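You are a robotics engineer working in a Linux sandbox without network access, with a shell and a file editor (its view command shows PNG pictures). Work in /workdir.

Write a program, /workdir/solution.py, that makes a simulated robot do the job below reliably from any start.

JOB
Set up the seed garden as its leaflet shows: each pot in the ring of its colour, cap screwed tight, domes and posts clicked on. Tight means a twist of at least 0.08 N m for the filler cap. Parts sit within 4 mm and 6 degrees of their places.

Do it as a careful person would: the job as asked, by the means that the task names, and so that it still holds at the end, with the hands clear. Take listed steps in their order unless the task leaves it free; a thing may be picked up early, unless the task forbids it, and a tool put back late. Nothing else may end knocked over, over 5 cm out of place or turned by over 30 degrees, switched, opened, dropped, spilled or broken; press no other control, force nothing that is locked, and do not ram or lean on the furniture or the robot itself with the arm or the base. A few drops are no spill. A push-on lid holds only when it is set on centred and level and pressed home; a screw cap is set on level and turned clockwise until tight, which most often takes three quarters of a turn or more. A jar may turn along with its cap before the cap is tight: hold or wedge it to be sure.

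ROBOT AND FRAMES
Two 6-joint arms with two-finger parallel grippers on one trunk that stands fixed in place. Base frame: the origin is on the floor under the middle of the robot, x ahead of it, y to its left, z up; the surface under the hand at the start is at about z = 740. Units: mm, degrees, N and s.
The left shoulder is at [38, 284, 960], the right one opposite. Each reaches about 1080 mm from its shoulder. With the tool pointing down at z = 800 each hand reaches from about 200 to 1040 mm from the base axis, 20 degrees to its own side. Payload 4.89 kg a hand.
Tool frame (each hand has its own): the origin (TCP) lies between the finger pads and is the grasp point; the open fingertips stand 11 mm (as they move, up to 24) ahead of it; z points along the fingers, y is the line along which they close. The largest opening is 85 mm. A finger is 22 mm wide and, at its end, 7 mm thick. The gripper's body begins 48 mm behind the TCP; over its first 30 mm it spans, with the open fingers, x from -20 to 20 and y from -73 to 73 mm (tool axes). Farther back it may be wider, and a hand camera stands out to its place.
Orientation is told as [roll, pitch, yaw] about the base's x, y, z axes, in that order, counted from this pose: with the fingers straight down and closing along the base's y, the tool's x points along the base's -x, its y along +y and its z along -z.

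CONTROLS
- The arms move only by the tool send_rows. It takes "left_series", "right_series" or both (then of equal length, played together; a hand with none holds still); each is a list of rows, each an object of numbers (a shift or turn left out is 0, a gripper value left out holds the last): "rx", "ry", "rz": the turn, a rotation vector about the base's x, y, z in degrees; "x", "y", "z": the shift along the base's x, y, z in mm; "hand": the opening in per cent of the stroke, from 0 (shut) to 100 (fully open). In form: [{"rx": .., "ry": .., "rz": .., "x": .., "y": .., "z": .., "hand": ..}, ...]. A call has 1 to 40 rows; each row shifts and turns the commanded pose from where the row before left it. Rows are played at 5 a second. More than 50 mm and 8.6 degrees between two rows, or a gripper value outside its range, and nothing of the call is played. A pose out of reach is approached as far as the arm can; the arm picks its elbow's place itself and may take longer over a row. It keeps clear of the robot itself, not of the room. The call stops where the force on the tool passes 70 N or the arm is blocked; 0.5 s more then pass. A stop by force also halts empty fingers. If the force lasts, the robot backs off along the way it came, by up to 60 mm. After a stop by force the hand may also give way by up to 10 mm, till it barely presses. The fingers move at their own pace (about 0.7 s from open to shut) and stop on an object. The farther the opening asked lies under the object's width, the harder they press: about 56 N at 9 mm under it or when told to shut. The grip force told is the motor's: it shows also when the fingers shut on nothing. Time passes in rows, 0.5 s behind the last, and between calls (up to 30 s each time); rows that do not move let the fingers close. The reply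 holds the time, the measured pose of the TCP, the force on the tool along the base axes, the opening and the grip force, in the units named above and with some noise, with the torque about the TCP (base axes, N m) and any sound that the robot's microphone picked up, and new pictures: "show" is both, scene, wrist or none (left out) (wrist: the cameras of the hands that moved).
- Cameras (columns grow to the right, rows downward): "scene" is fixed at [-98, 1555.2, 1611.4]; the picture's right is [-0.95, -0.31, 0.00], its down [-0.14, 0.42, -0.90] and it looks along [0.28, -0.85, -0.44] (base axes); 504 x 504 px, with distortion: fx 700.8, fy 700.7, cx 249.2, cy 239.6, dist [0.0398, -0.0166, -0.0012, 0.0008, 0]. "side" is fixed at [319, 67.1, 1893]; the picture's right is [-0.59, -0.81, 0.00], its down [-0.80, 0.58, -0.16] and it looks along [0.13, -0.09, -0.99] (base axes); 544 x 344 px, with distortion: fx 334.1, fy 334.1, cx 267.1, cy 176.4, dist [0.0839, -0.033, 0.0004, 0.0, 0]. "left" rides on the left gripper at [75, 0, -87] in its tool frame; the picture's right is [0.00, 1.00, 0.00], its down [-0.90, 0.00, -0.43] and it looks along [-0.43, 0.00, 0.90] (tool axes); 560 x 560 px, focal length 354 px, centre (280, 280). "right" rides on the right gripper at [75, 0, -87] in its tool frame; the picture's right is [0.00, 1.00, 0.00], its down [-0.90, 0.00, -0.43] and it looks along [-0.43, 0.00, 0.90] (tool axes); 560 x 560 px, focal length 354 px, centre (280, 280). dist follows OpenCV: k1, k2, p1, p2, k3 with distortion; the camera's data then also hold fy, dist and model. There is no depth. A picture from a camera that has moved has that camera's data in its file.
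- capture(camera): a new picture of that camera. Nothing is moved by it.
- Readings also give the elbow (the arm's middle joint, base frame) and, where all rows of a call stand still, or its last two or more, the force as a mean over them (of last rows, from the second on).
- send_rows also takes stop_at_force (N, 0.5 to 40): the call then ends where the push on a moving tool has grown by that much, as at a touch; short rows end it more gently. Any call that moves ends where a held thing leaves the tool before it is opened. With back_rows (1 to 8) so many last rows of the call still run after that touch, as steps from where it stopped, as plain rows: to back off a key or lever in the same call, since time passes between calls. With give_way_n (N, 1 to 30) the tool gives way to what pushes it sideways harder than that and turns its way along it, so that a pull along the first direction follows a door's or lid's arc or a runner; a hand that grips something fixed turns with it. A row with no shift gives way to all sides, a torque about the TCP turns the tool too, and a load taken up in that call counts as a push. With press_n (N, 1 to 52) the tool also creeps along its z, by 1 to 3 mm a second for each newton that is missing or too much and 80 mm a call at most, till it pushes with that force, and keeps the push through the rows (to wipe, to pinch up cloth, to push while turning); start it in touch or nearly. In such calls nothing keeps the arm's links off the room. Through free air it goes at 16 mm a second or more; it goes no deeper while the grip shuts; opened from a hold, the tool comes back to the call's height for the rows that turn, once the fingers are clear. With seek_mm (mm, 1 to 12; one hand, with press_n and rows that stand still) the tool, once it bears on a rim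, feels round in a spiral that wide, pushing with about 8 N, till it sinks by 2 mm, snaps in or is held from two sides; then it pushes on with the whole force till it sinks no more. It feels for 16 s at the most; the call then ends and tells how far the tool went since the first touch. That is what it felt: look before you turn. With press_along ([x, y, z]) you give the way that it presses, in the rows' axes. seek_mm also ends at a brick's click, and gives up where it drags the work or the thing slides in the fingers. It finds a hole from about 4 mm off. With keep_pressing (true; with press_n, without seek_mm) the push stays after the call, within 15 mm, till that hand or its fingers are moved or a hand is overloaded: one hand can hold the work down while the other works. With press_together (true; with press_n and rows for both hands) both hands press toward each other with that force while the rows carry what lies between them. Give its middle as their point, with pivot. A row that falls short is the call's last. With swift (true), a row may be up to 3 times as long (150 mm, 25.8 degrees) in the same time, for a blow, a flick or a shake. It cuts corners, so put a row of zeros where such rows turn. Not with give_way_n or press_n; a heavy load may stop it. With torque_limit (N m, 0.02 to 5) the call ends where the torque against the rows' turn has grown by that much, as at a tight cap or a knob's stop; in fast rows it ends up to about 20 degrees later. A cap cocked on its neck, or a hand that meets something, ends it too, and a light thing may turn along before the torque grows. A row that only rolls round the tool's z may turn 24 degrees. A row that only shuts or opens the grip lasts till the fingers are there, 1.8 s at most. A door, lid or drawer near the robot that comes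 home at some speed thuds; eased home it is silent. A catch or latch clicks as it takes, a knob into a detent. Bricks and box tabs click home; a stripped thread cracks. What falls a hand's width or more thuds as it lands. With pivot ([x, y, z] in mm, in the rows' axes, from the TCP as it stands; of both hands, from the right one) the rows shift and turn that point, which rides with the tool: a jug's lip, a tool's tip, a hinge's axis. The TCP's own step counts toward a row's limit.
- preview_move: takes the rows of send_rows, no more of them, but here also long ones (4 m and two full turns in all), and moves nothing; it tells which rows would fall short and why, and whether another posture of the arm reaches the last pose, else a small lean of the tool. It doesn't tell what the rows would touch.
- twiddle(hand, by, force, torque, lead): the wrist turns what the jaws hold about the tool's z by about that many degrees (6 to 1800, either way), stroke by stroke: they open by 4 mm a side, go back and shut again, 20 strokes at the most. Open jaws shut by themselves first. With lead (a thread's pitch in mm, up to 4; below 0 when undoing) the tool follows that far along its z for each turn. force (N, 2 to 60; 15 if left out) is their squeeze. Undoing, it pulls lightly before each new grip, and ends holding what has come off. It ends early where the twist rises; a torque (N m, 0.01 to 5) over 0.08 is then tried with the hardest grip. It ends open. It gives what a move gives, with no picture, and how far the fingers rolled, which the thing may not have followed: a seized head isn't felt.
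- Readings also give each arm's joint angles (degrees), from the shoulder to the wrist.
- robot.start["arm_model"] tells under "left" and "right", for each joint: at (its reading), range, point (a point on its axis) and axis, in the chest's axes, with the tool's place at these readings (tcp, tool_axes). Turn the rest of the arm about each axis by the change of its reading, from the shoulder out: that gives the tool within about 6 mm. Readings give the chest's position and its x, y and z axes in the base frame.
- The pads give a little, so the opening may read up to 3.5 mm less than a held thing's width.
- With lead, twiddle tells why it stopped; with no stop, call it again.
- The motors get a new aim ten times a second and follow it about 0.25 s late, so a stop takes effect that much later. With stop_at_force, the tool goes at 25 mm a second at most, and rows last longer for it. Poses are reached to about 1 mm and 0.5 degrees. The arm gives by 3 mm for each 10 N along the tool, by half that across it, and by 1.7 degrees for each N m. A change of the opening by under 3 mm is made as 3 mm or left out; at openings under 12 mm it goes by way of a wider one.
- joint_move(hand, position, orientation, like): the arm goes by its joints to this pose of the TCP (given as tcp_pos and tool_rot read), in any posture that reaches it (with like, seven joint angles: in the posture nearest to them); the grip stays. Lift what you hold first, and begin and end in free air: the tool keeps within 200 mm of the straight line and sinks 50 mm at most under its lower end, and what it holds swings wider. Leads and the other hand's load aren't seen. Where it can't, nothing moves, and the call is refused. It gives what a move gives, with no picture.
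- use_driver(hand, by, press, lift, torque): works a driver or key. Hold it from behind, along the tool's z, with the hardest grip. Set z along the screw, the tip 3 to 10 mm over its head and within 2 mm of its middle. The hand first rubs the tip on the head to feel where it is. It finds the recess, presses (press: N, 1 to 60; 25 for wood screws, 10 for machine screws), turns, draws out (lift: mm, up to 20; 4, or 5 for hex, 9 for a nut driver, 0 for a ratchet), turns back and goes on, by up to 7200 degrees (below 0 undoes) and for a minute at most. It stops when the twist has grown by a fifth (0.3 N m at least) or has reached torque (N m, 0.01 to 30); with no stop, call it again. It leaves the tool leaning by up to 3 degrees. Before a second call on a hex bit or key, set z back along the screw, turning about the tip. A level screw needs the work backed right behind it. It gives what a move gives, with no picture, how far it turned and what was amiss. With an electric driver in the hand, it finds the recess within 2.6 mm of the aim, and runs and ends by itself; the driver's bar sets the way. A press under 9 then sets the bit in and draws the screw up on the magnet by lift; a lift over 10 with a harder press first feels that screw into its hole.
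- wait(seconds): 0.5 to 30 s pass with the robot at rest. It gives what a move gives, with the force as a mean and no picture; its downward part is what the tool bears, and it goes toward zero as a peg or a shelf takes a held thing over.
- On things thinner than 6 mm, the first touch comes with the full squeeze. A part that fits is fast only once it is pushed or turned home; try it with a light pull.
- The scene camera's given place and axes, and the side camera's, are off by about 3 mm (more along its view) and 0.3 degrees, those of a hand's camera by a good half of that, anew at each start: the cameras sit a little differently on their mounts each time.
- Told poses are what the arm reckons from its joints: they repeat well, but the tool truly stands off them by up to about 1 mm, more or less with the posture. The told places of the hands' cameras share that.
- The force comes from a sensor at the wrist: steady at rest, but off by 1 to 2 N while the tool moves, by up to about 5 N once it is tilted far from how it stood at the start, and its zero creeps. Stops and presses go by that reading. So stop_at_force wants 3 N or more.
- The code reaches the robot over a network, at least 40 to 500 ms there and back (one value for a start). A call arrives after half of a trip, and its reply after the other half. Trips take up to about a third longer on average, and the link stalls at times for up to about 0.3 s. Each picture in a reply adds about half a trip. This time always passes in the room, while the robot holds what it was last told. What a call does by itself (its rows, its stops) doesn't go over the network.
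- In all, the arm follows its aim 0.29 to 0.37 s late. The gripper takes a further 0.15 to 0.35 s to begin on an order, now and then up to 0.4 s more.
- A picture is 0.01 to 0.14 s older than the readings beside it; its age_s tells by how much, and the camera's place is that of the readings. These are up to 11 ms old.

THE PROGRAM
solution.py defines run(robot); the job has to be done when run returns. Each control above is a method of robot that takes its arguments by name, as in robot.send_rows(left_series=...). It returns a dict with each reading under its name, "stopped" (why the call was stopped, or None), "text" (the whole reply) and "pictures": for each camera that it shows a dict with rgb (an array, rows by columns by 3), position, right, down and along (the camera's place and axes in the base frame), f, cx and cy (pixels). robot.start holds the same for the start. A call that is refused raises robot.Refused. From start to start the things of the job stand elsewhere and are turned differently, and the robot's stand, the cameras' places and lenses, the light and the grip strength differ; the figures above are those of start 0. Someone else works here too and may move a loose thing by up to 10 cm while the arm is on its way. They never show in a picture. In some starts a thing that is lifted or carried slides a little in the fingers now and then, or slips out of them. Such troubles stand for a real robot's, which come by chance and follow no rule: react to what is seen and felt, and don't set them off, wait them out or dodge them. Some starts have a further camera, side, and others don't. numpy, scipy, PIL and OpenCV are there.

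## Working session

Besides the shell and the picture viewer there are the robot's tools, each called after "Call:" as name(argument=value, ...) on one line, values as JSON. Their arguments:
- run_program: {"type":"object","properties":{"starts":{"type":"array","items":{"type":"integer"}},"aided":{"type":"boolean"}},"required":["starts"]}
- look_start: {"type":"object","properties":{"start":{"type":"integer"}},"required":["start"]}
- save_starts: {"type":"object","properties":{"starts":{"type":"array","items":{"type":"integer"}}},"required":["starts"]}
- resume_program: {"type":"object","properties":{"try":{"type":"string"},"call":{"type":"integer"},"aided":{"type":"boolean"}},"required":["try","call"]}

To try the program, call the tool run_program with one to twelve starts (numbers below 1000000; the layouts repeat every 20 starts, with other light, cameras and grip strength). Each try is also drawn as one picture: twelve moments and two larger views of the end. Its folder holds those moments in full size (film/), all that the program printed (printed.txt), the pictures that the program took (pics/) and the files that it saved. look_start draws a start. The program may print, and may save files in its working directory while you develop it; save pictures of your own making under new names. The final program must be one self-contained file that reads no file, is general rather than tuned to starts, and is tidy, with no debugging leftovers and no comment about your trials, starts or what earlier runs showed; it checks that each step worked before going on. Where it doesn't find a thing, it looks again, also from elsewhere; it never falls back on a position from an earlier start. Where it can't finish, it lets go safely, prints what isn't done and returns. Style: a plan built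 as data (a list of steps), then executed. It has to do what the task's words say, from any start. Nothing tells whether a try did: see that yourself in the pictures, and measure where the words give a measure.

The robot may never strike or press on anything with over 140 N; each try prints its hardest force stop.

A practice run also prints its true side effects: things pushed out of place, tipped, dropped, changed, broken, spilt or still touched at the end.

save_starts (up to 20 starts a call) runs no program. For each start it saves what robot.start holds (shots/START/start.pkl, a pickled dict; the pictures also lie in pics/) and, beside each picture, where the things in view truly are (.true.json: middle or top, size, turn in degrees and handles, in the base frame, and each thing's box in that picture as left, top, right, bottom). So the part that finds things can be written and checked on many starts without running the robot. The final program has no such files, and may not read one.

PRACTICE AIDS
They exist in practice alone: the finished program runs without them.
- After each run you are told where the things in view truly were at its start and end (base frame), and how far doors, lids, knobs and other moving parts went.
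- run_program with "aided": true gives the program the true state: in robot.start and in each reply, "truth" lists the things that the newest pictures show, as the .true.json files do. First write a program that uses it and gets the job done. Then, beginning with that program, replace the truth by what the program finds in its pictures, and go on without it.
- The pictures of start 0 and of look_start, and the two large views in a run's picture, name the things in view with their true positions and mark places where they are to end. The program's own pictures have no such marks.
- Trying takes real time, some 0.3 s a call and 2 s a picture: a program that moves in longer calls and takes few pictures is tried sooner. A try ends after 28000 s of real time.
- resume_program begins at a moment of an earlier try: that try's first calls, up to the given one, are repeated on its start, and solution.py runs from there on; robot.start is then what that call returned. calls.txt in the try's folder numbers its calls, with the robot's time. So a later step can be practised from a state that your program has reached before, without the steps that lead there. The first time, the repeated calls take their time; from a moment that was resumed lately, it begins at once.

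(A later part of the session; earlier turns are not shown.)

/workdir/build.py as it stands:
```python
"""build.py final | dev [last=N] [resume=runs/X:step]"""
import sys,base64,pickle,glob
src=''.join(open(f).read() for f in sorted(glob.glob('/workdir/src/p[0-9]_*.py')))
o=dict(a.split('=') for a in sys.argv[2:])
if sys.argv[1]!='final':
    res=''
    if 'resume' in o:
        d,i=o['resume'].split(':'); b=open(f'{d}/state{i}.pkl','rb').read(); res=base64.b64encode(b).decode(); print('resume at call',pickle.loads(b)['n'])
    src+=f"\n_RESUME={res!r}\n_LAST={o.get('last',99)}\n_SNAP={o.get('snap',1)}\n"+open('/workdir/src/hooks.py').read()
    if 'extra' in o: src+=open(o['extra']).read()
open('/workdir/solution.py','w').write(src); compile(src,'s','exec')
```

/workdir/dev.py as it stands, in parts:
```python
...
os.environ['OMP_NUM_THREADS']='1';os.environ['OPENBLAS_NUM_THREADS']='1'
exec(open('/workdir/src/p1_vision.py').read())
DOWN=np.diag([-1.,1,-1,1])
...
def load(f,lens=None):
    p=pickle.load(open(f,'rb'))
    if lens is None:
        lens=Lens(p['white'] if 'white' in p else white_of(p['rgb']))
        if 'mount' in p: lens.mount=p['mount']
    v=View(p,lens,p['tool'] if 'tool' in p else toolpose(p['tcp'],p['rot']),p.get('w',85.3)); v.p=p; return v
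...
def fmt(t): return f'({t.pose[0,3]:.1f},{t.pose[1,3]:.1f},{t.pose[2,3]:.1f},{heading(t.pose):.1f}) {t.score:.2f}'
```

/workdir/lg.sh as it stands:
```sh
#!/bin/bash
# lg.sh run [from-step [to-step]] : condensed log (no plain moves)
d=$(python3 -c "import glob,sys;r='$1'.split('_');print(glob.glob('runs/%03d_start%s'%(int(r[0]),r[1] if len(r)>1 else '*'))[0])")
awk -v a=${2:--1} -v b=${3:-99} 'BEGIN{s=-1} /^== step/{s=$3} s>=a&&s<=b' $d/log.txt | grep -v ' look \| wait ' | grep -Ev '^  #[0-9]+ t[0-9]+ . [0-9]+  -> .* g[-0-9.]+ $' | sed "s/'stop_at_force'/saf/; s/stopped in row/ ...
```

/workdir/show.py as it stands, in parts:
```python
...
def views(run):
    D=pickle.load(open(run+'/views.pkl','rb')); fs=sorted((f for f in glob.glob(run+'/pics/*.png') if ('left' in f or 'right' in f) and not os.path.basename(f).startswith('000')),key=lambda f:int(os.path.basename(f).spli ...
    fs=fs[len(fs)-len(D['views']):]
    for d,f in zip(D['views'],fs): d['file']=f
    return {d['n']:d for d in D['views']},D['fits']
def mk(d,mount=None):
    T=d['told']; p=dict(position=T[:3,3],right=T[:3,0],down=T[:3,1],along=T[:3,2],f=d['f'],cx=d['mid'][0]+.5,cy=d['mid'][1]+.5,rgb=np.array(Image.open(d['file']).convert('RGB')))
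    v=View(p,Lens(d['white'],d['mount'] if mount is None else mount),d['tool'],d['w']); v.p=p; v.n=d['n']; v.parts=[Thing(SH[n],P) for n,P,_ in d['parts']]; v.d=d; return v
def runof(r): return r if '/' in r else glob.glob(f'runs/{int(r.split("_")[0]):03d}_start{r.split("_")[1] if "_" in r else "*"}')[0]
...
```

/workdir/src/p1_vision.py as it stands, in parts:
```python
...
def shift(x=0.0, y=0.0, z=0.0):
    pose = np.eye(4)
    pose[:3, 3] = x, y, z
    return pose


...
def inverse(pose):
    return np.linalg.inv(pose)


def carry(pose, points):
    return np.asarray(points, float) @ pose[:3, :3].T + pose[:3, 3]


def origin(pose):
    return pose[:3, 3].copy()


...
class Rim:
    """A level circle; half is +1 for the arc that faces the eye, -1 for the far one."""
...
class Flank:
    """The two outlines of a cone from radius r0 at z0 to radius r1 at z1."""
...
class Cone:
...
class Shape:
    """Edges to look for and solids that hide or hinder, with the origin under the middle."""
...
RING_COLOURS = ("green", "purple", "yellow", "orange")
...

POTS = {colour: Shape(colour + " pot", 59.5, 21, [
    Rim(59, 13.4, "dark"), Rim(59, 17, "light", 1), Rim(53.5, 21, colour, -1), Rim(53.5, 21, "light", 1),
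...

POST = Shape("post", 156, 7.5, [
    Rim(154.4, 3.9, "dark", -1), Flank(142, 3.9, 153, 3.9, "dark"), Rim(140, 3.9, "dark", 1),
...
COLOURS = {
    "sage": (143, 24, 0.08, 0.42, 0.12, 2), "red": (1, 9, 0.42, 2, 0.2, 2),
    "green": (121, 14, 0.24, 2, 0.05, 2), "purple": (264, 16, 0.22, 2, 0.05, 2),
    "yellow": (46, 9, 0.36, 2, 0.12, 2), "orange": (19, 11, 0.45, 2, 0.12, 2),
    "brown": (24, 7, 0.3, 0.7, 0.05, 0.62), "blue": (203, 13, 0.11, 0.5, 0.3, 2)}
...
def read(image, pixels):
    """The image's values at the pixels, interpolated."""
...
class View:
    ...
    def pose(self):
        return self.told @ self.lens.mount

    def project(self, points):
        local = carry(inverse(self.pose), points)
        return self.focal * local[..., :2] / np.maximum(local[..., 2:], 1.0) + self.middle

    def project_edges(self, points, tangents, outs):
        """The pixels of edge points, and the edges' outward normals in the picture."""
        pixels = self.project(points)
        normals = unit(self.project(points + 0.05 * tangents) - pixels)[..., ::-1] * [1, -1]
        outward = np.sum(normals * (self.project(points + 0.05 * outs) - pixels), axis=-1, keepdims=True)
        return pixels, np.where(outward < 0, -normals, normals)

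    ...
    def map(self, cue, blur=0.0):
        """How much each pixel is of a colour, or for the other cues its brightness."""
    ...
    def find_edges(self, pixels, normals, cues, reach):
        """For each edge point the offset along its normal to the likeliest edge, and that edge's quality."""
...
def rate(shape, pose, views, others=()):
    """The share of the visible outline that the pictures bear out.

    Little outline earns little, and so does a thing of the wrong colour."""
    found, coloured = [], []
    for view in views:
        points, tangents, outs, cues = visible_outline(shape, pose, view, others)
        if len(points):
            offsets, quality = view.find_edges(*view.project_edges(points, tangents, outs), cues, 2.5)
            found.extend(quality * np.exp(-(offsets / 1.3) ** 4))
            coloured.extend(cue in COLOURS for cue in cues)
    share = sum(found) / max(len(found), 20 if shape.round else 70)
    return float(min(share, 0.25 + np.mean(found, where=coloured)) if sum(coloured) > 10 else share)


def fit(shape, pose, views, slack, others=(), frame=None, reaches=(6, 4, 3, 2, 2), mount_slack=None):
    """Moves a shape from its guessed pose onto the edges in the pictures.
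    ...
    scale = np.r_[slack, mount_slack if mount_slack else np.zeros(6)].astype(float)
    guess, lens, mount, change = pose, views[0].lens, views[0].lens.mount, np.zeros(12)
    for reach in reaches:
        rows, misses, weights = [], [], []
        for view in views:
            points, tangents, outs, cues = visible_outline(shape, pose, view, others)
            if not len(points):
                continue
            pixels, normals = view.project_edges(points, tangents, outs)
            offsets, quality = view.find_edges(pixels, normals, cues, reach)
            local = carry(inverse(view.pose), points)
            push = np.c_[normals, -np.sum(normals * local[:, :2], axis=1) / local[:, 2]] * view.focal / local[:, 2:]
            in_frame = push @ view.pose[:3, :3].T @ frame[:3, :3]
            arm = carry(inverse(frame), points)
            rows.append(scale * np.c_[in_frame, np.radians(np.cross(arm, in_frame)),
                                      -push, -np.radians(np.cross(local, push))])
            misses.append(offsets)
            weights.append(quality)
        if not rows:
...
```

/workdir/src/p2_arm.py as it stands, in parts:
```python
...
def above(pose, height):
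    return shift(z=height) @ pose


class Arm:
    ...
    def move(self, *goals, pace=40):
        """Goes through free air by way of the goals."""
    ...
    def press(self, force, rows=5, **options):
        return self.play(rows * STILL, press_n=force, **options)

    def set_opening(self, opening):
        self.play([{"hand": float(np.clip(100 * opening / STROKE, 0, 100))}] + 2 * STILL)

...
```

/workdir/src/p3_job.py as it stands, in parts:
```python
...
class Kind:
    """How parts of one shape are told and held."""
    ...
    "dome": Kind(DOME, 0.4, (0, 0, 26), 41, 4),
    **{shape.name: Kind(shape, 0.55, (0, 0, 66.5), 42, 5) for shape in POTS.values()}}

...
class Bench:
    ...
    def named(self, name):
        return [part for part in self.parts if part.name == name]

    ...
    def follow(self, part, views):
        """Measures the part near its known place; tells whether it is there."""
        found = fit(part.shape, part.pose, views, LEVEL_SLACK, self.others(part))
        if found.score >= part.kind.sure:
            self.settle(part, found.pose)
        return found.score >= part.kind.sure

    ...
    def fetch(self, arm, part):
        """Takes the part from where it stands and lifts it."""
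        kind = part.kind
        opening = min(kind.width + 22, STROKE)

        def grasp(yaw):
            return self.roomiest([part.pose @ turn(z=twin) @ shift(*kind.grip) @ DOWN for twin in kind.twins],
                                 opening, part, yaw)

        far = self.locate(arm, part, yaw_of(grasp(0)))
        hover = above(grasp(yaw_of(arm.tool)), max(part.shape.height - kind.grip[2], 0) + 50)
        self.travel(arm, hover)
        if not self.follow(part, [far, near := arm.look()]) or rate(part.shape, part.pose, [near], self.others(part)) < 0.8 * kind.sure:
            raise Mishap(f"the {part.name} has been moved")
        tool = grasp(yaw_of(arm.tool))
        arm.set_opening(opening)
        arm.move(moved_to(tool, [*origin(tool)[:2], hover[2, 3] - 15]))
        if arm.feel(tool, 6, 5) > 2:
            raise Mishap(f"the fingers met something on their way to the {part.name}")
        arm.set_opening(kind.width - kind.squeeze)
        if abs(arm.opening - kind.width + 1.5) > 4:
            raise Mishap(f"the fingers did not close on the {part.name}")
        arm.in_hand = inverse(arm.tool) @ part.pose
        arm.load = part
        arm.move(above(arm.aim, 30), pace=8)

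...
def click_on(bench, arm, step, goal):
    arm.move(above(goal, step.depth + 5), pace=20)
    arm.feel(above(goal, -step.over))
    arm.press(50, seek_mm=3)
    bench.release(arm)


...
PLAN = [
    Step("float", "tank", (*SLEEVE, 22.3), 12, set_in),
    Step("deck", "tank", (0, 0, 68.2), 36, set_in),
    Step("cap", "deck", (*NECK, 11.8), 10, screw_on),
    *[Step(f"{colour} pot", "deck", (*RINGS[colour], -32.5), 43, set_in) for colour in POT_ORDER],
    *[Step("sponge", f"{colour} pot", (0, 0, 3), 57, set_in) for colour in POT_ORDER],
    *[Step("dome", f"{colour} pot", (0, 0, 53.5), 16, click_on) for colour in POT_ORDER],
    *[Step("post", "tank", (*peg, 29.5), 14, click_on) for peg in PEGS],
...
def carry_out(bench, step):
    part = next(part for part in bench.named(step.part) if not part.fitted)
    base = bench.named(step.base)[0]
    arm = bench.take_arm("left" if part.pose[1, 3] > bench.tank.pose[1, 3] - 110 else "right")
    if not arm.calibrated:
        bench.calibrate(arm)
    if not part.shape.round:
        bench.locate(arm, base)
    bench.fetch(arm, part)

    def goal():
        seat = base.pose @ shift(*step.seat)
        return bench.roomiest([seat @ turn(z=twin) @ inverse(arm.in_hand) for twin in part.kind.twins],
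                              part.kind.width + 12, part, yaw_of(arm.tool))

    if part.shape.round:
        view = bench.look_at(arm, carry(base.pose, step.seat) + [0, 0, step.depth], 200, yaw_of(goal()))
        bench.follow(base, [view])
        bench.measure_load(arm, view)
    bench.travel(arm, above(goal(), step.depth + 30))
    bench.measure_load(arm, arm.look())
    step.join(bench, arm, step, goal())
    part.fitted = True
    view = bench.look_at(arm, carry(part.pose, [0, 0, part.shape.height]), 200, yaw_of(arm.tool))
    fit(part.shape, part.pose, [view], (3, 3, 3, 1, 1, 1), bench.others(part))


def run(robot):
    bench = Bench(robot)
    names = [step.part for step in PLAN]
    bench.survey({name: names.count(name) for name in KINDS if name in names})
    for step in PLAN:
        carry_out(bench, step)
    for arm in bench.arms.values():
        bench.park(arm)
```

View /workdir/v/a.png

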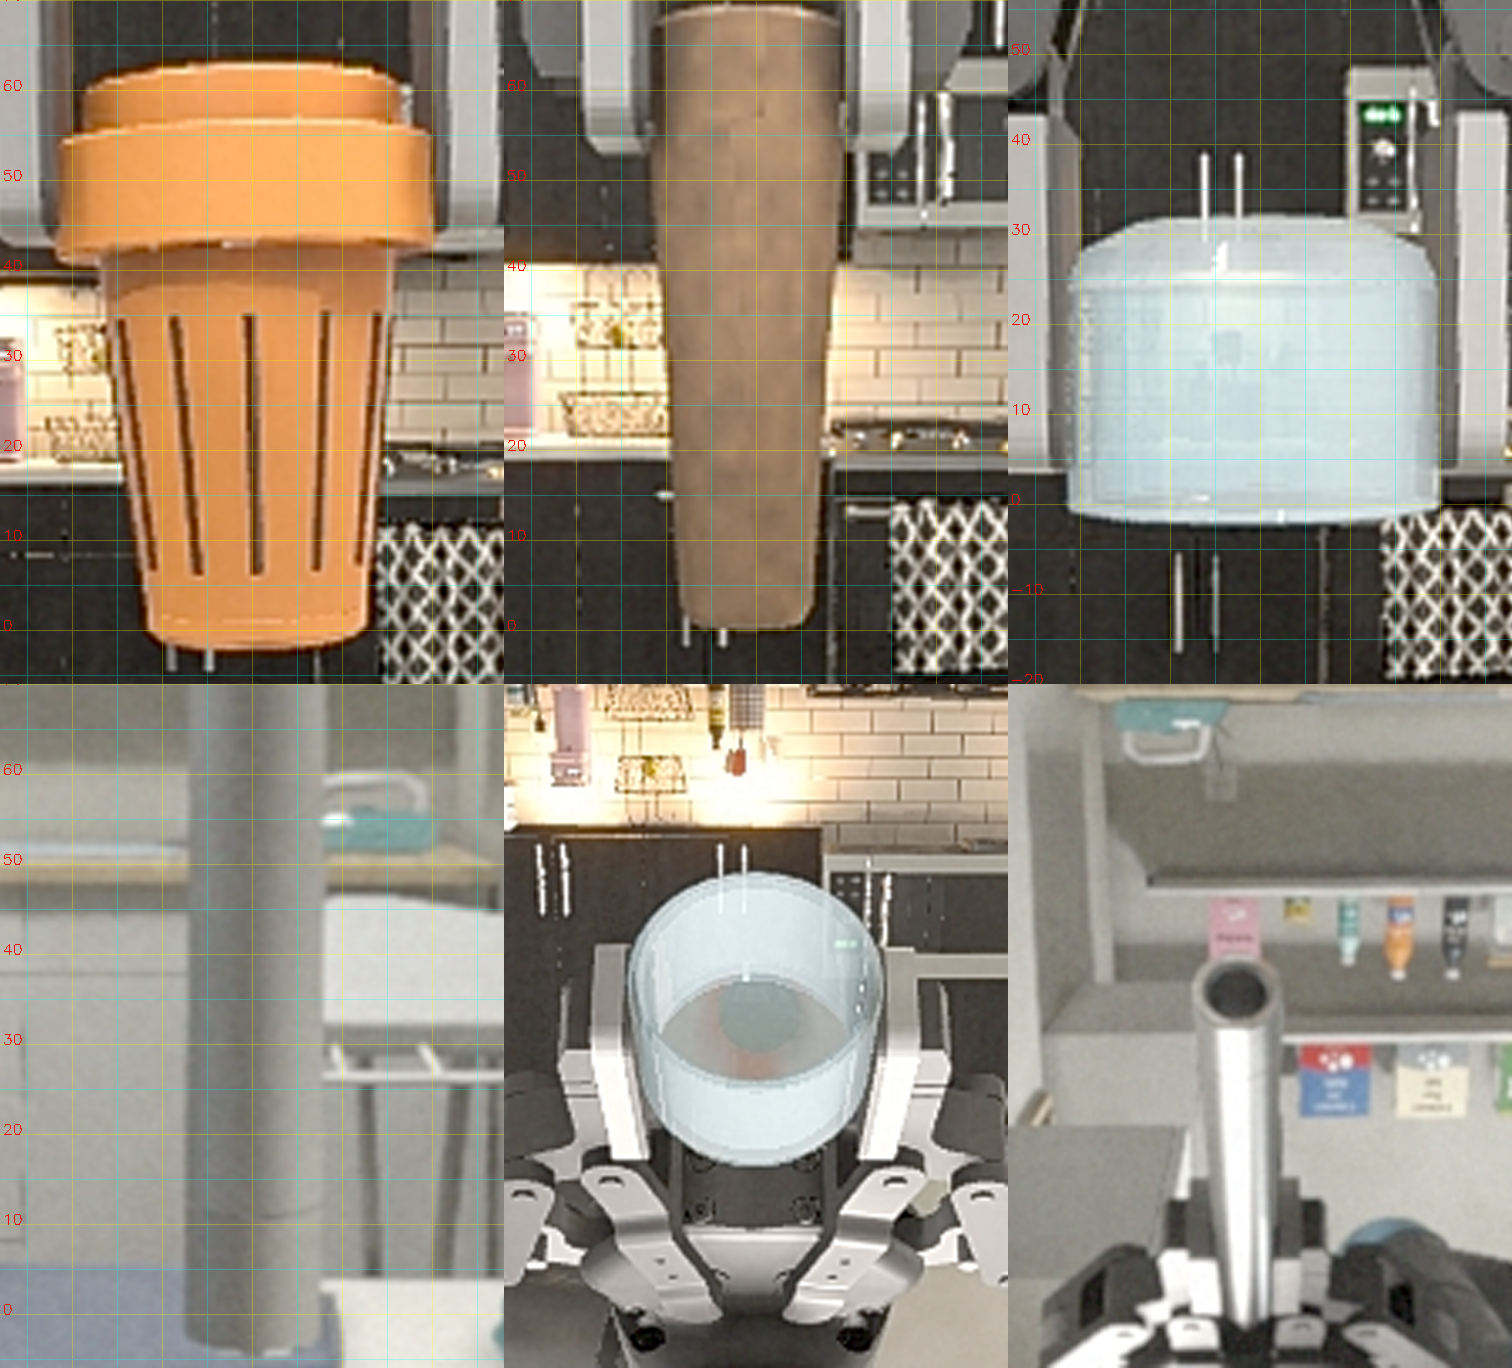

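```bash
cd /workdir && cat > prof.py <<'E'
from show import *
from scipy.signal import find_peaks
def prof(v,pose,z,rs,half):
    e=carry(inverse(pose),origin(v.pose)); a0=np.arctan2(e[1],e[0])+(0 if half>0 else np.pi if half<0 else np.pi/2)
    a=a0+np.radians(np.linspace(-35,35,31) if half else np.r_[np.linspace(-8,8,7),np.linspace(172,188,7)])
    P=np.stack([rs[:,None]*np.cos(a),rs[:,None]*np.sin(a),z+0*rs[:,None]*a],-1)
    I=read(v.rgb,v.project(carry(pose,P))).mean(1); g=np.gradient(I,rs,axis=0); n=np.linalg.norm(g,axis=1)
    pk=find_peaks(n,height=0.02)[0]; return ' '.join(f'{rs[i]:.1f}({g[i].mean():+.2f})' for i in pk)
if __name__=='__main__':
    V,F=views(runof('9')); rs=np.arange(9,28,.1)
    for c,ns in[('orange',(105,107,116,122)),('yellow',(125,127,137,143)),('green',(169,171,181,187))]:
        S=Shape('p',59.5,21,[Rim(59.3,17.3,c,-1),Rim(59.3,17.3,'light',1),Rim(53.3,20.8,c,-1),Rim(53.3,20.8,'light',1),Rim(41,20.8,'any',1),Flank(42,20.8,52,20.8,c),Flank(3,12.5,40,15.9,c),Rim(0,12.2,c,1)],[Cone(0,12.2,41,16),Cone(41,20.8,53.3,20.8),Cone(53.3,17.3,59.3,17.3)])
        for k,n in enumerate(ns):
            v=mk(V[n]); p=[f for f in F if n in f[0]][-1][2]; p=shift(*origin(p))
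            if k<2: p[2,3]=749.5
            if k==3: p[2,3]=786.8
            t=fit(S,p,[v],(4,4,3 if k==2 else .3,0,0,0)); print(c,n,fmt(t),'inhand',origin(inverse(v.tool)@t.pose).round(1) if k==2 else '')
            for h in(1,0,-1): print('    ',h,prof(v,t.pose,59.3,rs,h))
E
python3 prof.py
```

```text
orange 105 (424.8,-142.9,749.5,0.0) 0.58 inhand 
     1 13.7(+0.20) 14.3(+0.21) 17.2(-0.15) 18.3(+0.08) 21.5(-0.08) 22.5(+0.04)
     0 9.6(+0.01) 10.9(+0.01) 11.4(+0.01) 13.1(+0.15) 14.1(+0.12) 14.7(+0.14) 17.1(-0.15) 18.4(+0.01) 20.3(-0.06) 23.6(-0.03) 24.3(-0.04) 25.3(-0.04) 25.8(-0.04) 26.4(-0.03) 27.1(-0.02) 27.7(-0.02)
     -1 12.9(+0.19) 14.4(+0.05) 17.0(-0.09) 19.2(-0.03)
orange 107 (425.0,-142.8,749.5,0.0) 0.73 inhand 
     1 13.6(+0.27) 17.4(-0.15) 19.2(+0.09) 21.4(+0.02) 22.9(-0.10) 25.9(-0.02)
     0 9.5(+0.01) 9.9(+0.01) 11.5(+0.02) 13.2(+0.09) 14.6(+0.11) 17.3(-0.14) 19.5(+0.10) 19.8(+0.11)
     -1 12.8(+0.15) 14.8(+0.03) 17.5(-0.04) 25.6(-0.02) 26.2(-0.02) 26.8(-0.03) 27.1(-0.02) 27.3(-0.02)
orange 116 (503.8,-7.2,858.0,0.0) 0.63 inhand [-0.7  0.3 67.6]
     1 11.0(-0.01) 13.7(+0.35) 16.4(+0.02) 17.3(-0.15) 18.8(-0.01) 20.1(+0.08) 21.2(+0.03) 22.8(+0.04) 23.9(-0.08) 26.8(+0.05) 27.2(+0.05)
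     0 10.8(+0.02) 13.0(+0.07) 15.0(-0.06) 17.3(-0.15) 18.8(+0.12) 20.6(+0.01) 21.3(+0.02) 24.5(+0.09) 24.7(+0.09) 25.0(+0.08) 25.3(+0.08) 25.7(+0.07) 26.2(+0.06)
     -1 12.6(+0.16) 15.1(-0.06) 17.3(+0.38) 19.2(-0.04) 20.3(+0.03) 25.3(-0.06)
orange 122 (504.7,-6.9,786.8,0.0) 0.27 inhand 
     1 14.8(+0.13) 18.1(-0.06) 19.6(+0.04) 21.9(-0.05) 22.2(-0.05) 23.5(+0.06) 27.1(+0.16)
     0 11.1(+0.04) 12.7(+0.11) 13.1(+0.11) 13.4(+0.11) 14.0(+0.08) 14.5(+0.06) 16.4(+0.05) 18.6(-0.10) 20.9(+0.03) 21.4(+0.05) 21.9(+0.06) 22.2(+0.07) 22.7(+0.08) 23.3(+0.09) 23.8(+0.10) 25.1(+0.04) 27.4(+0.01)
     -1 12.0(+0.15) 16.0(-0.06) 19.3(+0.14) 23.0(+0.01) 23.4(+0.01)
yellow 125 (576.6,-143.7,749.5,0.0) 0.57 inhand 
     1 13.4(+0.28) 17.2(-0.17) 18.6(+0.05) 20.1(+0.01) 21.7(-0.08) 24.1(+0.01) 24.7(+0.01) 25.9(+0.02) 26.5(+0.01) 27.1(+0.01) 27.6(+0.01)
     0 9.7(+0.04) 10.4(+0.03) 11.0(+0.02) 13.7(+0.17) 14.2(+0.13) 15.3(-0.02) 17.2(-0.10) 19.2(-0.02) 19.6(-0.07) 20.1(-0.07) 20.9(-0.04) 22.8(+0.01) 24.6(-0.04) 24.8(-0.04) 25.4(-0.04) 25.9(-0.03) 26.6(-0.03) 27.2(-0.02)
     -1 12.9(+0.17) 14.4(+0.11) 19.2(-0.11) 20.7(-0.05) 21.4(-0.05)
yellow 127 (576.9,-143.7,749.6,0.0) 0.67 inhand 
     1 13.8(+0.19) 17.3(-0.13) 19.3(+0.03) 22.0(+0.04) 23.2(-0.04) 24.5(+0.01) 25.5(-0.01)
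     0 9.3(+0.03) 9.7(+0.02) 11.6(+0.01) 13.2(+0.17) 13.9(+0.14) 14.3(+0.12) 16.9(-0.06) 18.1(-0.01) 19.5(-0.09) 19.9(-0.12) 27.3(+0.02)
     -1 12.5(+0.23) 14.6(+0.13) 17.3(-0.13) 18.8(+0.05) 20.3(+0.03) 21.0(+0.03) 21.7(+0.02) 22.4(+0.02) 23.1(+0.02) 23.7(+0.01) 24.0(+0.02) 24.7(+0.02) 25.0(+0.02) 25.4(+0.01) 26.1(+0.01) 26.4(+0.01) 26.7(+0.02) 27.2(+0.02) 27.8(+0.01)
yellow 137 (502.4,57.8,858.7,0.0) 0.51 inhand [-1.   0.1 68.1]
     1 13.5(+0.17) 16.3(+0.01) 17.2(-0.04) 19.6(-0.06) 22.9(+0.16) 23.8(-0.02) 26.4(+0.10) 26.9(+0.10)
     0 10.3(+0.01) 12.1(+0.02) 13.2(+0.11) 14.4(-0.02) 15.6(-0.02) 17.2(-0.13) 18.4(+0.03) 18.9(+0.04) 21.1(+0.02) 21.7(+0.02) 23.2(-0.04) 24.6(+0.01) 25.2(+0.02) 25.5(+0.03) 25.9(+0.02) 26.2(+0.02) 26.4(+0.02)
     -1 12.6(+0.25) 14.9(+0.16) 17.3(+0.30) 18.9(-0.01) 19.4(-0.02) 22.1(-0.06) 23.5(+0.03) 24.0(+0.01) 25.8(-0.02) 26.1(-0.02) 26.9(+0.01) 27.1(+0.01)
yellow 143 (503.9,55.5,786.8,0.0) 0.25 inhand 
     1 9.2(+0.01) 14.3(+0.11) 16.8(-0.03) 17.6(-0.05) 18.1(-0.04) 22.3(+0.01) 26.2(+0.08)
     0 9.8(+0.04) 10.2(+0.03) 11.7(+0.04) 12.0(+0.04) 14.5(-0.03) 17.2(+0.07) 20.5(+0.05) 22.8(+0.04) 25.9(+0.05)
     -1 13.0(+0.06) 14.7(+0.02) 15.2(+0.01) 15.6(+0.02) 17.2(+0.05) 17.4(+0.05) 19.7(+0.08) 21.7(+0.05)
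green 169 (501.2,-143.2,749.5,0.0) 0.73 inhand 
     1 14.5(+0.20) 17.2(-0.13) 18.3(+0.08) 21.2(-0.05) 22.6(+0.10)
     0 9.6(+0.02) 13.2(+0.10) 13.6(+0.10) 14.6(+0.14) 17.1(-0.11) 18.7(+0.01) 18.9(+0.01) 19.8(-0.02) 20.2(-0.00) 20.8(+0.01) 21.3(+0.01) 23.7(-0.04) 24.2(-0.05) 24.9(-0.04) 25.5(-0.04) 26.1(-0.03) 26.8(-0.03) 27.4(-0.03)
     -1 12.9(+0.15) 14.6(+0.06) 17.0(-0.07) 18.7(+0.05)
green 171 (501.1,-143.2,749.5,0.0) 0.70 inhand 
     1 13.7(+0.22) 17.3(-0.14) 19.2(+0.09) 22.9(-0.07) 24.7(+0.02) 25.1(+0.02) 25.5(+0.01) 25.9(+0.01) 26.4(+0.01)
     0 9.4(+0.01) 11.2(+0.01) 13.1(+0.11) 14.5(+0.08) 17.3(-0.10) 19.5(+0.12) 27.8(-0.02)
     -1 12.8(+0.12) 14.7(-0.01) 17.2(+0.09)
green 181 (503.4,190.4,857.8,0.0) 0.43 inhand [-2.  -0.1 68.5]
     1 13.6(+0.20) 16.2(+0.03) 17.3(-0.11) 20.0(+0.05) 22.8(+0.06) 23.7(-0.02) 26.8(+0.10) 27.0(+0.10)
     0 13.4(+0.07) 14.9(-0.03) 17.2(-0.09) 18.9(+0.14) 20.9(+0.02) 21.9(+0.02) 23.3(-0.02) 23.6(-0.03) 24.9(+0.03) 25.2(+0.03) 25.6(+0.04) 25.8(+0.04) 26.0(+0.04)
     -1 12.8(+0.06) 15.1(+0.06) 17.3(+0.62) 18.8(-0.02) 21.1(-0.03) 21.4(-0.03) 22.9(-0.09) 24.1(+0.05) 24.4(+0.05) 27.0(-0.03)
green 187 (504.8,191.7,786.8,0.0) 0.27 inhand 
     1 15.6(+0.12) 18.1(-0.04) 18.8(-0.04) 19.2(-0.03) 20.3(+0.04) 21.6(-0.02) 22.8(-0.04) 24.2(+0.06) 24.7(+0.05) 26.9(+0.23)
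     0 9.9(+0.02) 10.6(+0.03) 11.1(+0.05) 11.6(+0.07) 12.7(+0.11) 12.9(+0.11) 13.5(+0.06) 14.0(+0.03) 14.5(+0.03) 16.1(+0.04) 18.4(-0.06) 18.8(-0.05) 19.6(-0.02) 21.0(+0.10) 21.4(+0.12) 22.8(+0.04) 23.8(+0.13) 24.2(+0.14) 25.6(+0.04) 26.0(+0.02)
     -1 12.1(+0.12) 15.3(-0.05) 15.7(-0.05) 19.4(+0.20)
```

```bash
cd /workdir && python3 - <<'E'
s=open('src/p1_vision.py').read()
a=s.index('POTS = {'); b=s.index('POST = Shape')
s=s[:a]+'''POTS = {colour: Shape(colour + " pot", 59.3, 21, [
    Rim(59.3, 13.6, "dark", 1), Rim(58.3, 13.2, "dark", -1), Rim(59.3, 17.25, "light", 1), Rim(59.3, 17.25, "any", -1),
    Rim(53.3, 20.8, colour, -1), Rim(53.3, 20.8, "light", 1), Flank(42, 20.8, 52, 20.8, colour)],
    [Cone(0, 12.2, 41, 16), Cone(41, 20.8, 53.3, 20.8), Cone(53.3, 17.25, 59.3, 17.25)]) for colour in RING_COLOURS}

SPONGE = Shape("sponge", 65.5, 12.5, [
    Rim(65.2, 12.4, "brown", -1), Rim(65.2, 12.4, "light", 1), Rim(65.4, 2.8, "dark"), Flank(26, 10, 63, 12.3, "brown")],
    [Cone(0, 8.4, 65.2, 12.4)])

DOME = Shape("dome", 31, 20.6, [
    Rim(26, 20, "blue", -1), Flank(2, 20.6, 24, 20.5, "blue"), Rim(0.5, 20.7, "blue", 1)],
    [Cone(0, 20.5, 26, 20.3), Cone(26, 20, 30, 8)])

'''+s[b:]
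s=s.replace('''            found.extend(quality * np.exp(-(offsets / 1.3) ** 4))
            coloured.extend(cue in COLOURS for cue in cues)
    share = sum(found) / max(len(found), 20 if shape.round else 70)
    return float(min(share, 0.25 + np.mean(found, where=coloured)) if sum(coloured) > 10 else share)
''','''            found.extend(quality * np.exp(-(offsets / 1.3) ** 4))
            for colour in COLOURS.keys() & set(cues):
                coloured.extend(read(view.map(colour), (pixels - 2 * normals)[cues == colour]))
    share = sum(found) / max(len(found), 20 if shape.round else 70)
    return float(min(share, 0.25 + np.mean(coloured)) if len(coloured) > 10 else share)
''').replace('''            offsets, quality = view.find_edges(*view.project_edges(points, tangents, outs), cues, 2.5)
''','''            pixels, normals = view.project_edges(points, tangents, outs)
            offsets, quality = view.find_edges(pixels, normals, cues, 2.5)
''')
open('src/p1_vision.py','w').write(s)
s=open('src/p3_job.py').read()
s=s.replace('''    arm.press(50, seek_mm=3)
''','''    for force in (10, 20, 30, 40, 50)[:3 if step.part == "dome" else 5]:
        arm.press(force)
    arm.move(above(arm.tool, 0))
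''').replace("-32.5), 43","-30.5), 41").replace('''(0, 0, 53.5), 16''','''(0, 0, 53.5), 16''')
s=s.replace('''        bench.follow(base, [view])
''','''        if base.shape.round: base.pose = shift(*origin(base.pose)[:2], bench.named("deck")[0].pose[2, 3] - 30.5)
        bench.follow(base, [view])
''').replace("Kind(shape, 0.55, (0, 0, 66.5)","Kind(shape, 0.35, (0, 0, 66.5)")
open('src/p3_job.py','w').write(s)
E
python3 build.py dev resume=runs/009_start0:11
```

```text
resume at call 279
```

Call:
resume_program(try="runs/009_start0", call=279)

```text
start 0: the program ran to its end; ended at 692 s after 12 calls; force stops 0; side effects: none; picture: runs/011_start0/film.png
truly, at the start (base frame, mm): garden tank middle [525.0, 91.0, 787.0], turned -90.0 degrees; level float middle [581.0, 319.0, 790.0], turned -90.0 degrees; grow deck middle [466.0, 436.0, 765.0], turned 0.0 degrees; green net pot middle [501.0, -144.0, 780.0], turned -90.0 degrees; seed sponge middle [349.0, -213.0, 783.0], turned -90.0 degrees; purple net pot middle [349.0, -143.0, 780.0], turned -90.0 degrees; seed sponge middle [425.0, -213.0, 783.0], turned -90.0 degrees; yellow net pot middle [577.0, -144.0, 780.0], turned -90.0 degrees; seed sponge middle [501.0, -214.0, 783.0], turned -90.0 degrees; orange net pot middle [425.0, -143.0, 780.0], turned -90.0 degrees; seed sponge middle [577.0, -214.0, 783.0], turned -90.0 degrees; lamp bar middle [375.0, 92.0, 757.0], turned -90.0 degrees; filler cap middle [361.0, 320.0, 758.0], turned -90.0 degrees; sprouting dome middle [349.0, -283.0, 765.0], turned -90.0 degrees; sprouting dome middle [425.0, -283.0, 765.0], turned -90.0 degrees; sprouting dome middle [501.0, -284.0, 765.0], turned -90.0 degrees
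truly, at the end (base frame, mm): garden tank middle [525.0, 91.0, 787.0], turned -90.0 degrees; level float middle [559.0, 158.0, 812.0], turned -46.0 degrees; grow deck middle [526.0, 92.0, 833.0], turned -90.0 degrees; green net pot middle [507.0, 190.0, 817.0], turned -90.0 degrees; seed sponge middle [506.0, 190.0, 823.0], turned -85.0 degrees; purple net pot middle [506.0, 125.0, 817.0], turned -78.0 degrees; seed sponge middle [506.0, -7.0, 823.0], turned -84.0 degrees; yellow net pot middle [506.0, 60.0, 817.0], turned -78.0 degrees; seed sponge middle [506.0, 59.0, 823.0], turned -94.0 degrees; orange net pot middle [507.0, -8.0, 817.0], turned -77.0 degrees; seed sponge middle [506.0, 124.0, 823.0], turned -91.0 degrees; lamp bar middle [375.0, 92.0, 757.0], turned -90.0 degrees; filler cap middle [560.0, 26.0, 837.0], turned -97.0 degrees; sprouting dome middle [349.0, -284.0, 765.0], turned -95.0 degrees; sprouting dome middle [425.0, -283.0, 765.0], turned -90.0 degrees; sprouting dome middle [501.0, -284.0, 765.0], turned -90.0 degrees
<run_path>.Mishap: the right arm was stopped: stopped in row 4 (right hand): the held thing left the tool; the commanded pose is now the measured one
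```

```bash
cd /workdir && ./lg.sh 11 | grep -v "saf: 6\|\[63.0\]\|File \|~~~"
```

```text
== step 11 dome -> orange pot  (call 280, real 871s)
     fit dome [283] 0.92 [347.8 -282.5 751.3] h0.0 l0.0 d[0.33 1.44 -0.26] r[0.0 0.0 0.0]
     fit dome [283, 285] 0.80 [347.8 -282.5 750.2] h0.0 l0.0 d[-0.06 0.06 -1.09] r[0.0 0.0 -0.0]
  #289 t688 r 3 [37.0] -> [347.8 -282.7 776.1] [-0.3 -0.2 0.2] F[0.6 0.3 1.4] T[-0.060 0.070 -0.030] w41.2 g19.8 
  #291 t692 r 16  -> [347.8 -283.1 904.4] [-0.4 -0.4 0.2] F[0.5 0.5 1.0] T[-0.080 0.050 -0.040] w37.2 g0.1 row 4: the held thing left the tool; the commanded pose is now the measured one
  MISHAP the right arm was stopped: row 4: the held thing left the tool; the commanded pose is now the measured one
Traceback (most recent call last):
<run_path>.Mishap: the right arm was stopped: row 4: the held thing left the tool; the commanded pose is now the measured one

== end real 890s
```

```bash
cd /workdir && grep -E '#(28[6-9]|29)' runs/011_start0/log.txt | cut -c1-250; ls runs/011_start0; cat runs/011_start0/printed.txt; tail -5 runs/011_start0/calls.txt; grep -E '#(28[4-9])' runs/009_start0/log.txt | cut -c1-200
```

```text
  #286 t682 r 3 [63.0] -> [347.8 -283.1 832.8] [-0.3 -0.2 0.2] F[0.6 -0.1 1.4] T[0.010 0.070 -0.030] w62.8 g0.2 
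  #287 t684 r 3  -> [347.6 -282.3 817.1] [-0.3 -0.2 0.2] F[0.8 0.3 0.9] T[-0.020 0.110 -0.010] w62.8 g0.1 
  #288 t686 r 10 {'stop_at_force': 6} -> [347.7 -282.7 776.2] [-0.3 -0.2 0.2] F[0.7 -0.1 1.2] T[0.010 0.110 -0.010] w62.8 g0.0 
  #289 t688 r 3 [37.0] -> [347.8 -282.7 776.1] [-0.3 -0.2 0.2] F[0.6 0.3 1.4] T[-0.060 0.070 -0.030] w41.2 g19.8 
  #290 t690 r 6  -> [347.8 -282.6 806.0] [-0.3 -0.2 0.2] F[0.5 0.3 0.9] T[-0.060 0.060 -0.010] w41.2 g19.7 
  #291 t692 r 16  -> [347.8 -283.1 904.4] [-0.4 -0.4 0.2] F[0.5 0.5 1.0] T[-0.080 0.050 -0.040] w37.2 g0.1 stopped in row 4 (right hand): the held thing left the tool; the commanded pose is now the measured one
calls.txt
film
film.png
log.txt
pics
printed.txt
solution.py
state11.pkl
views.pkl
<run_path>.Mishap: the right arm was stopped: stopped in row 4 (right hand): the held thing left the tool; the commanded pose is now the measured one

287 683.6 s send_rows
288 686.4 s send_rows
289 688.1 s send_rows
290 690.1 s send_rows
291 691.5 s send_rows
  #284 t681 r 3 [63.0] -> [347.9 -282.0 832.9] [0.3 -0.3 -0.1] F[0.7 0.2 1.3] T[-0.070 0.090 -0.010] w62.8 g0.1 
  #285 t682 r 3  -> [348.1 -281.9 817.6] [0.3 -0.3 -0.1] F[0.8 0.3 0.9] T[-0.030 0.080 -0.010] w62.8 g0.0 
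  #286 t685 r 10 {'stop_at_force': 6} -> [348.4 -282.1 776.4] [0.3 -0.3 -0.1] F[0.3 0.1 1.1] T[-0.020 0.050 0.010] w62.8 g0.1 
  #287 t686 r 3 [37.0] -> [348.4 -282.1 776.6] [0.3 -0.3 -0.1] F[0.4 -0.1 1.5] T[0.010 0.070 0.000] w41.2 g18.9 
  #288 t688 r 6  -> [348.4 -282.2 805.8] [0.3 -0.3 -0.1] F[0.4 0.2 0.6] T[-0.010 0.070 -0.030] w41.2 g18.1 
  #289 t692 r 16  -> [539.9 -6.4 965.0] [0.2 -0.3 -0.1] F[0.8 0.5 1.1] T[0.000 0.090 -0.010] w41.2 g19.1 
```

```bash
cd /workdir && python3 - <<'E'
s=open('src/p3_job.py').read()
s=s.replace('''    for step in PLAN:
        carry_out(bench, step)
''','''    for step in PLAN:
        for attempt in range(3):
            try:
                carry_out(bench, step)
                break
            except Mishap:
                arm = bench.working
                if arm.load: arm.load.pose = arm.home
                arm.load = None
                arm.set_opening(85)
''').replace('''        arm.load = part
        arm.move(above(arm.aim, 30), pace=8)''','''        arm.load, arm.home = part, part.pose
        arm.move(above(arm.aim, 30), pace=8)''')
open('src/p3_job.py','w').write(s)
E
python3 build.py dev resume=runs/009_start0:11
```

```text
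resume at call 279
```

Call:
resume_program(try="runs/009_start0", call=279)

```text
start 0: the program ran to its end; ended at 977 s after 174 calls; force stops 0; side effects: none; picture: runs/012_start0/film.png
truly, at the start (base frame, mm): garden tank middle [525.0, 91.0, 787.0], turned -90.0 degrees; level float middle [581.0, 319.0, 790.0], turned -90.0 degrees; grow deck middle [466.0, 436.0, 765.0], turned 0.0 degrees; green net pot middle [501.0, -144.0, 780.0], turned -90.0 degrees; seed sponge middle [349.0, -213.0, 783.0], turned -90.0 degrees; purple net pot middle [349.0, -143.0, 780.0], turned -90.0 degrees; seed sponge middle [425.0, -213.0, 783.0], turned -90.0 degrees; yellow net pot middle [577.0, -144.0, 780.0], turned -90.0 degrees; seed sponge middle [501.0, -214.0, 783.0], turned -90.0 degrees; orange net pot middle [425.0, -143.0, 780.0], turned -90.0 degrees; seed sponge middle [577.0, -214.0, 783.0], turned -90.0 degrees; lamp bar middle [375.0, 92.0, 757.0], turned -90.0 degrees; filler cap middle [361.0, 320.0, 758.0], turned -90.0 degrees; sprouting dome middle [349.0, -283.0, 765.0], turned -90.0 degrees; sprouting dome middle [425.0, -283.0, 765.0], turned -90.0 degrees; sprouting dome middle [501.0, -284.0, 765.0], turned -90.0 degrees
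truly, at the end (base frame, mm): garden tank middle [525.0, 91.0, 787.0], turned -90.0 degrees; level float middle [559.0, 158.0, 812.0], turned -46.0 degrees; grow deck middle [526.0, 92.0, 833.0], turned -90.0 degrees; green net pot middle [506.0, 192.0, 817.0], turned -86.0 degrees; purple net pot middle [507.0, 124.0, 817.0], turned -80.0 degrees; seed sponge middle [507.0, -7.0, 823.0], turned -83.0 degrees; yellow net pot middle [507.0, 60.0, 817.0], turned -74.0 degrees; seed sponge middle [506.0, 61.0, 823.0], turned -93.0 degrees; orange net pot middle [507.0, -7.0, 817.0], turned -76.0 degrees; lamp bar middle [375.0, 92.0, 757.0], turned -90.0 degrees; filler cap middle [560.0, 26.0, 837.0], turned -97.0 degrees; sprouting dome middle [507.0, -7.0, 858.0], turned -90.0 degrees; sprouting dome middle [506.0, 191.0, 858.0], turned -61.0 degrees; sprouting dome middle [506.0, 124.0, 858.0], turned -134.0 degrees; sprouting dome middle [507.0, 60.0, 858.0], turned -57.0 degrees; lamp post middle [505.0, -66.0, 858.0], turned -46.0 degrees
```

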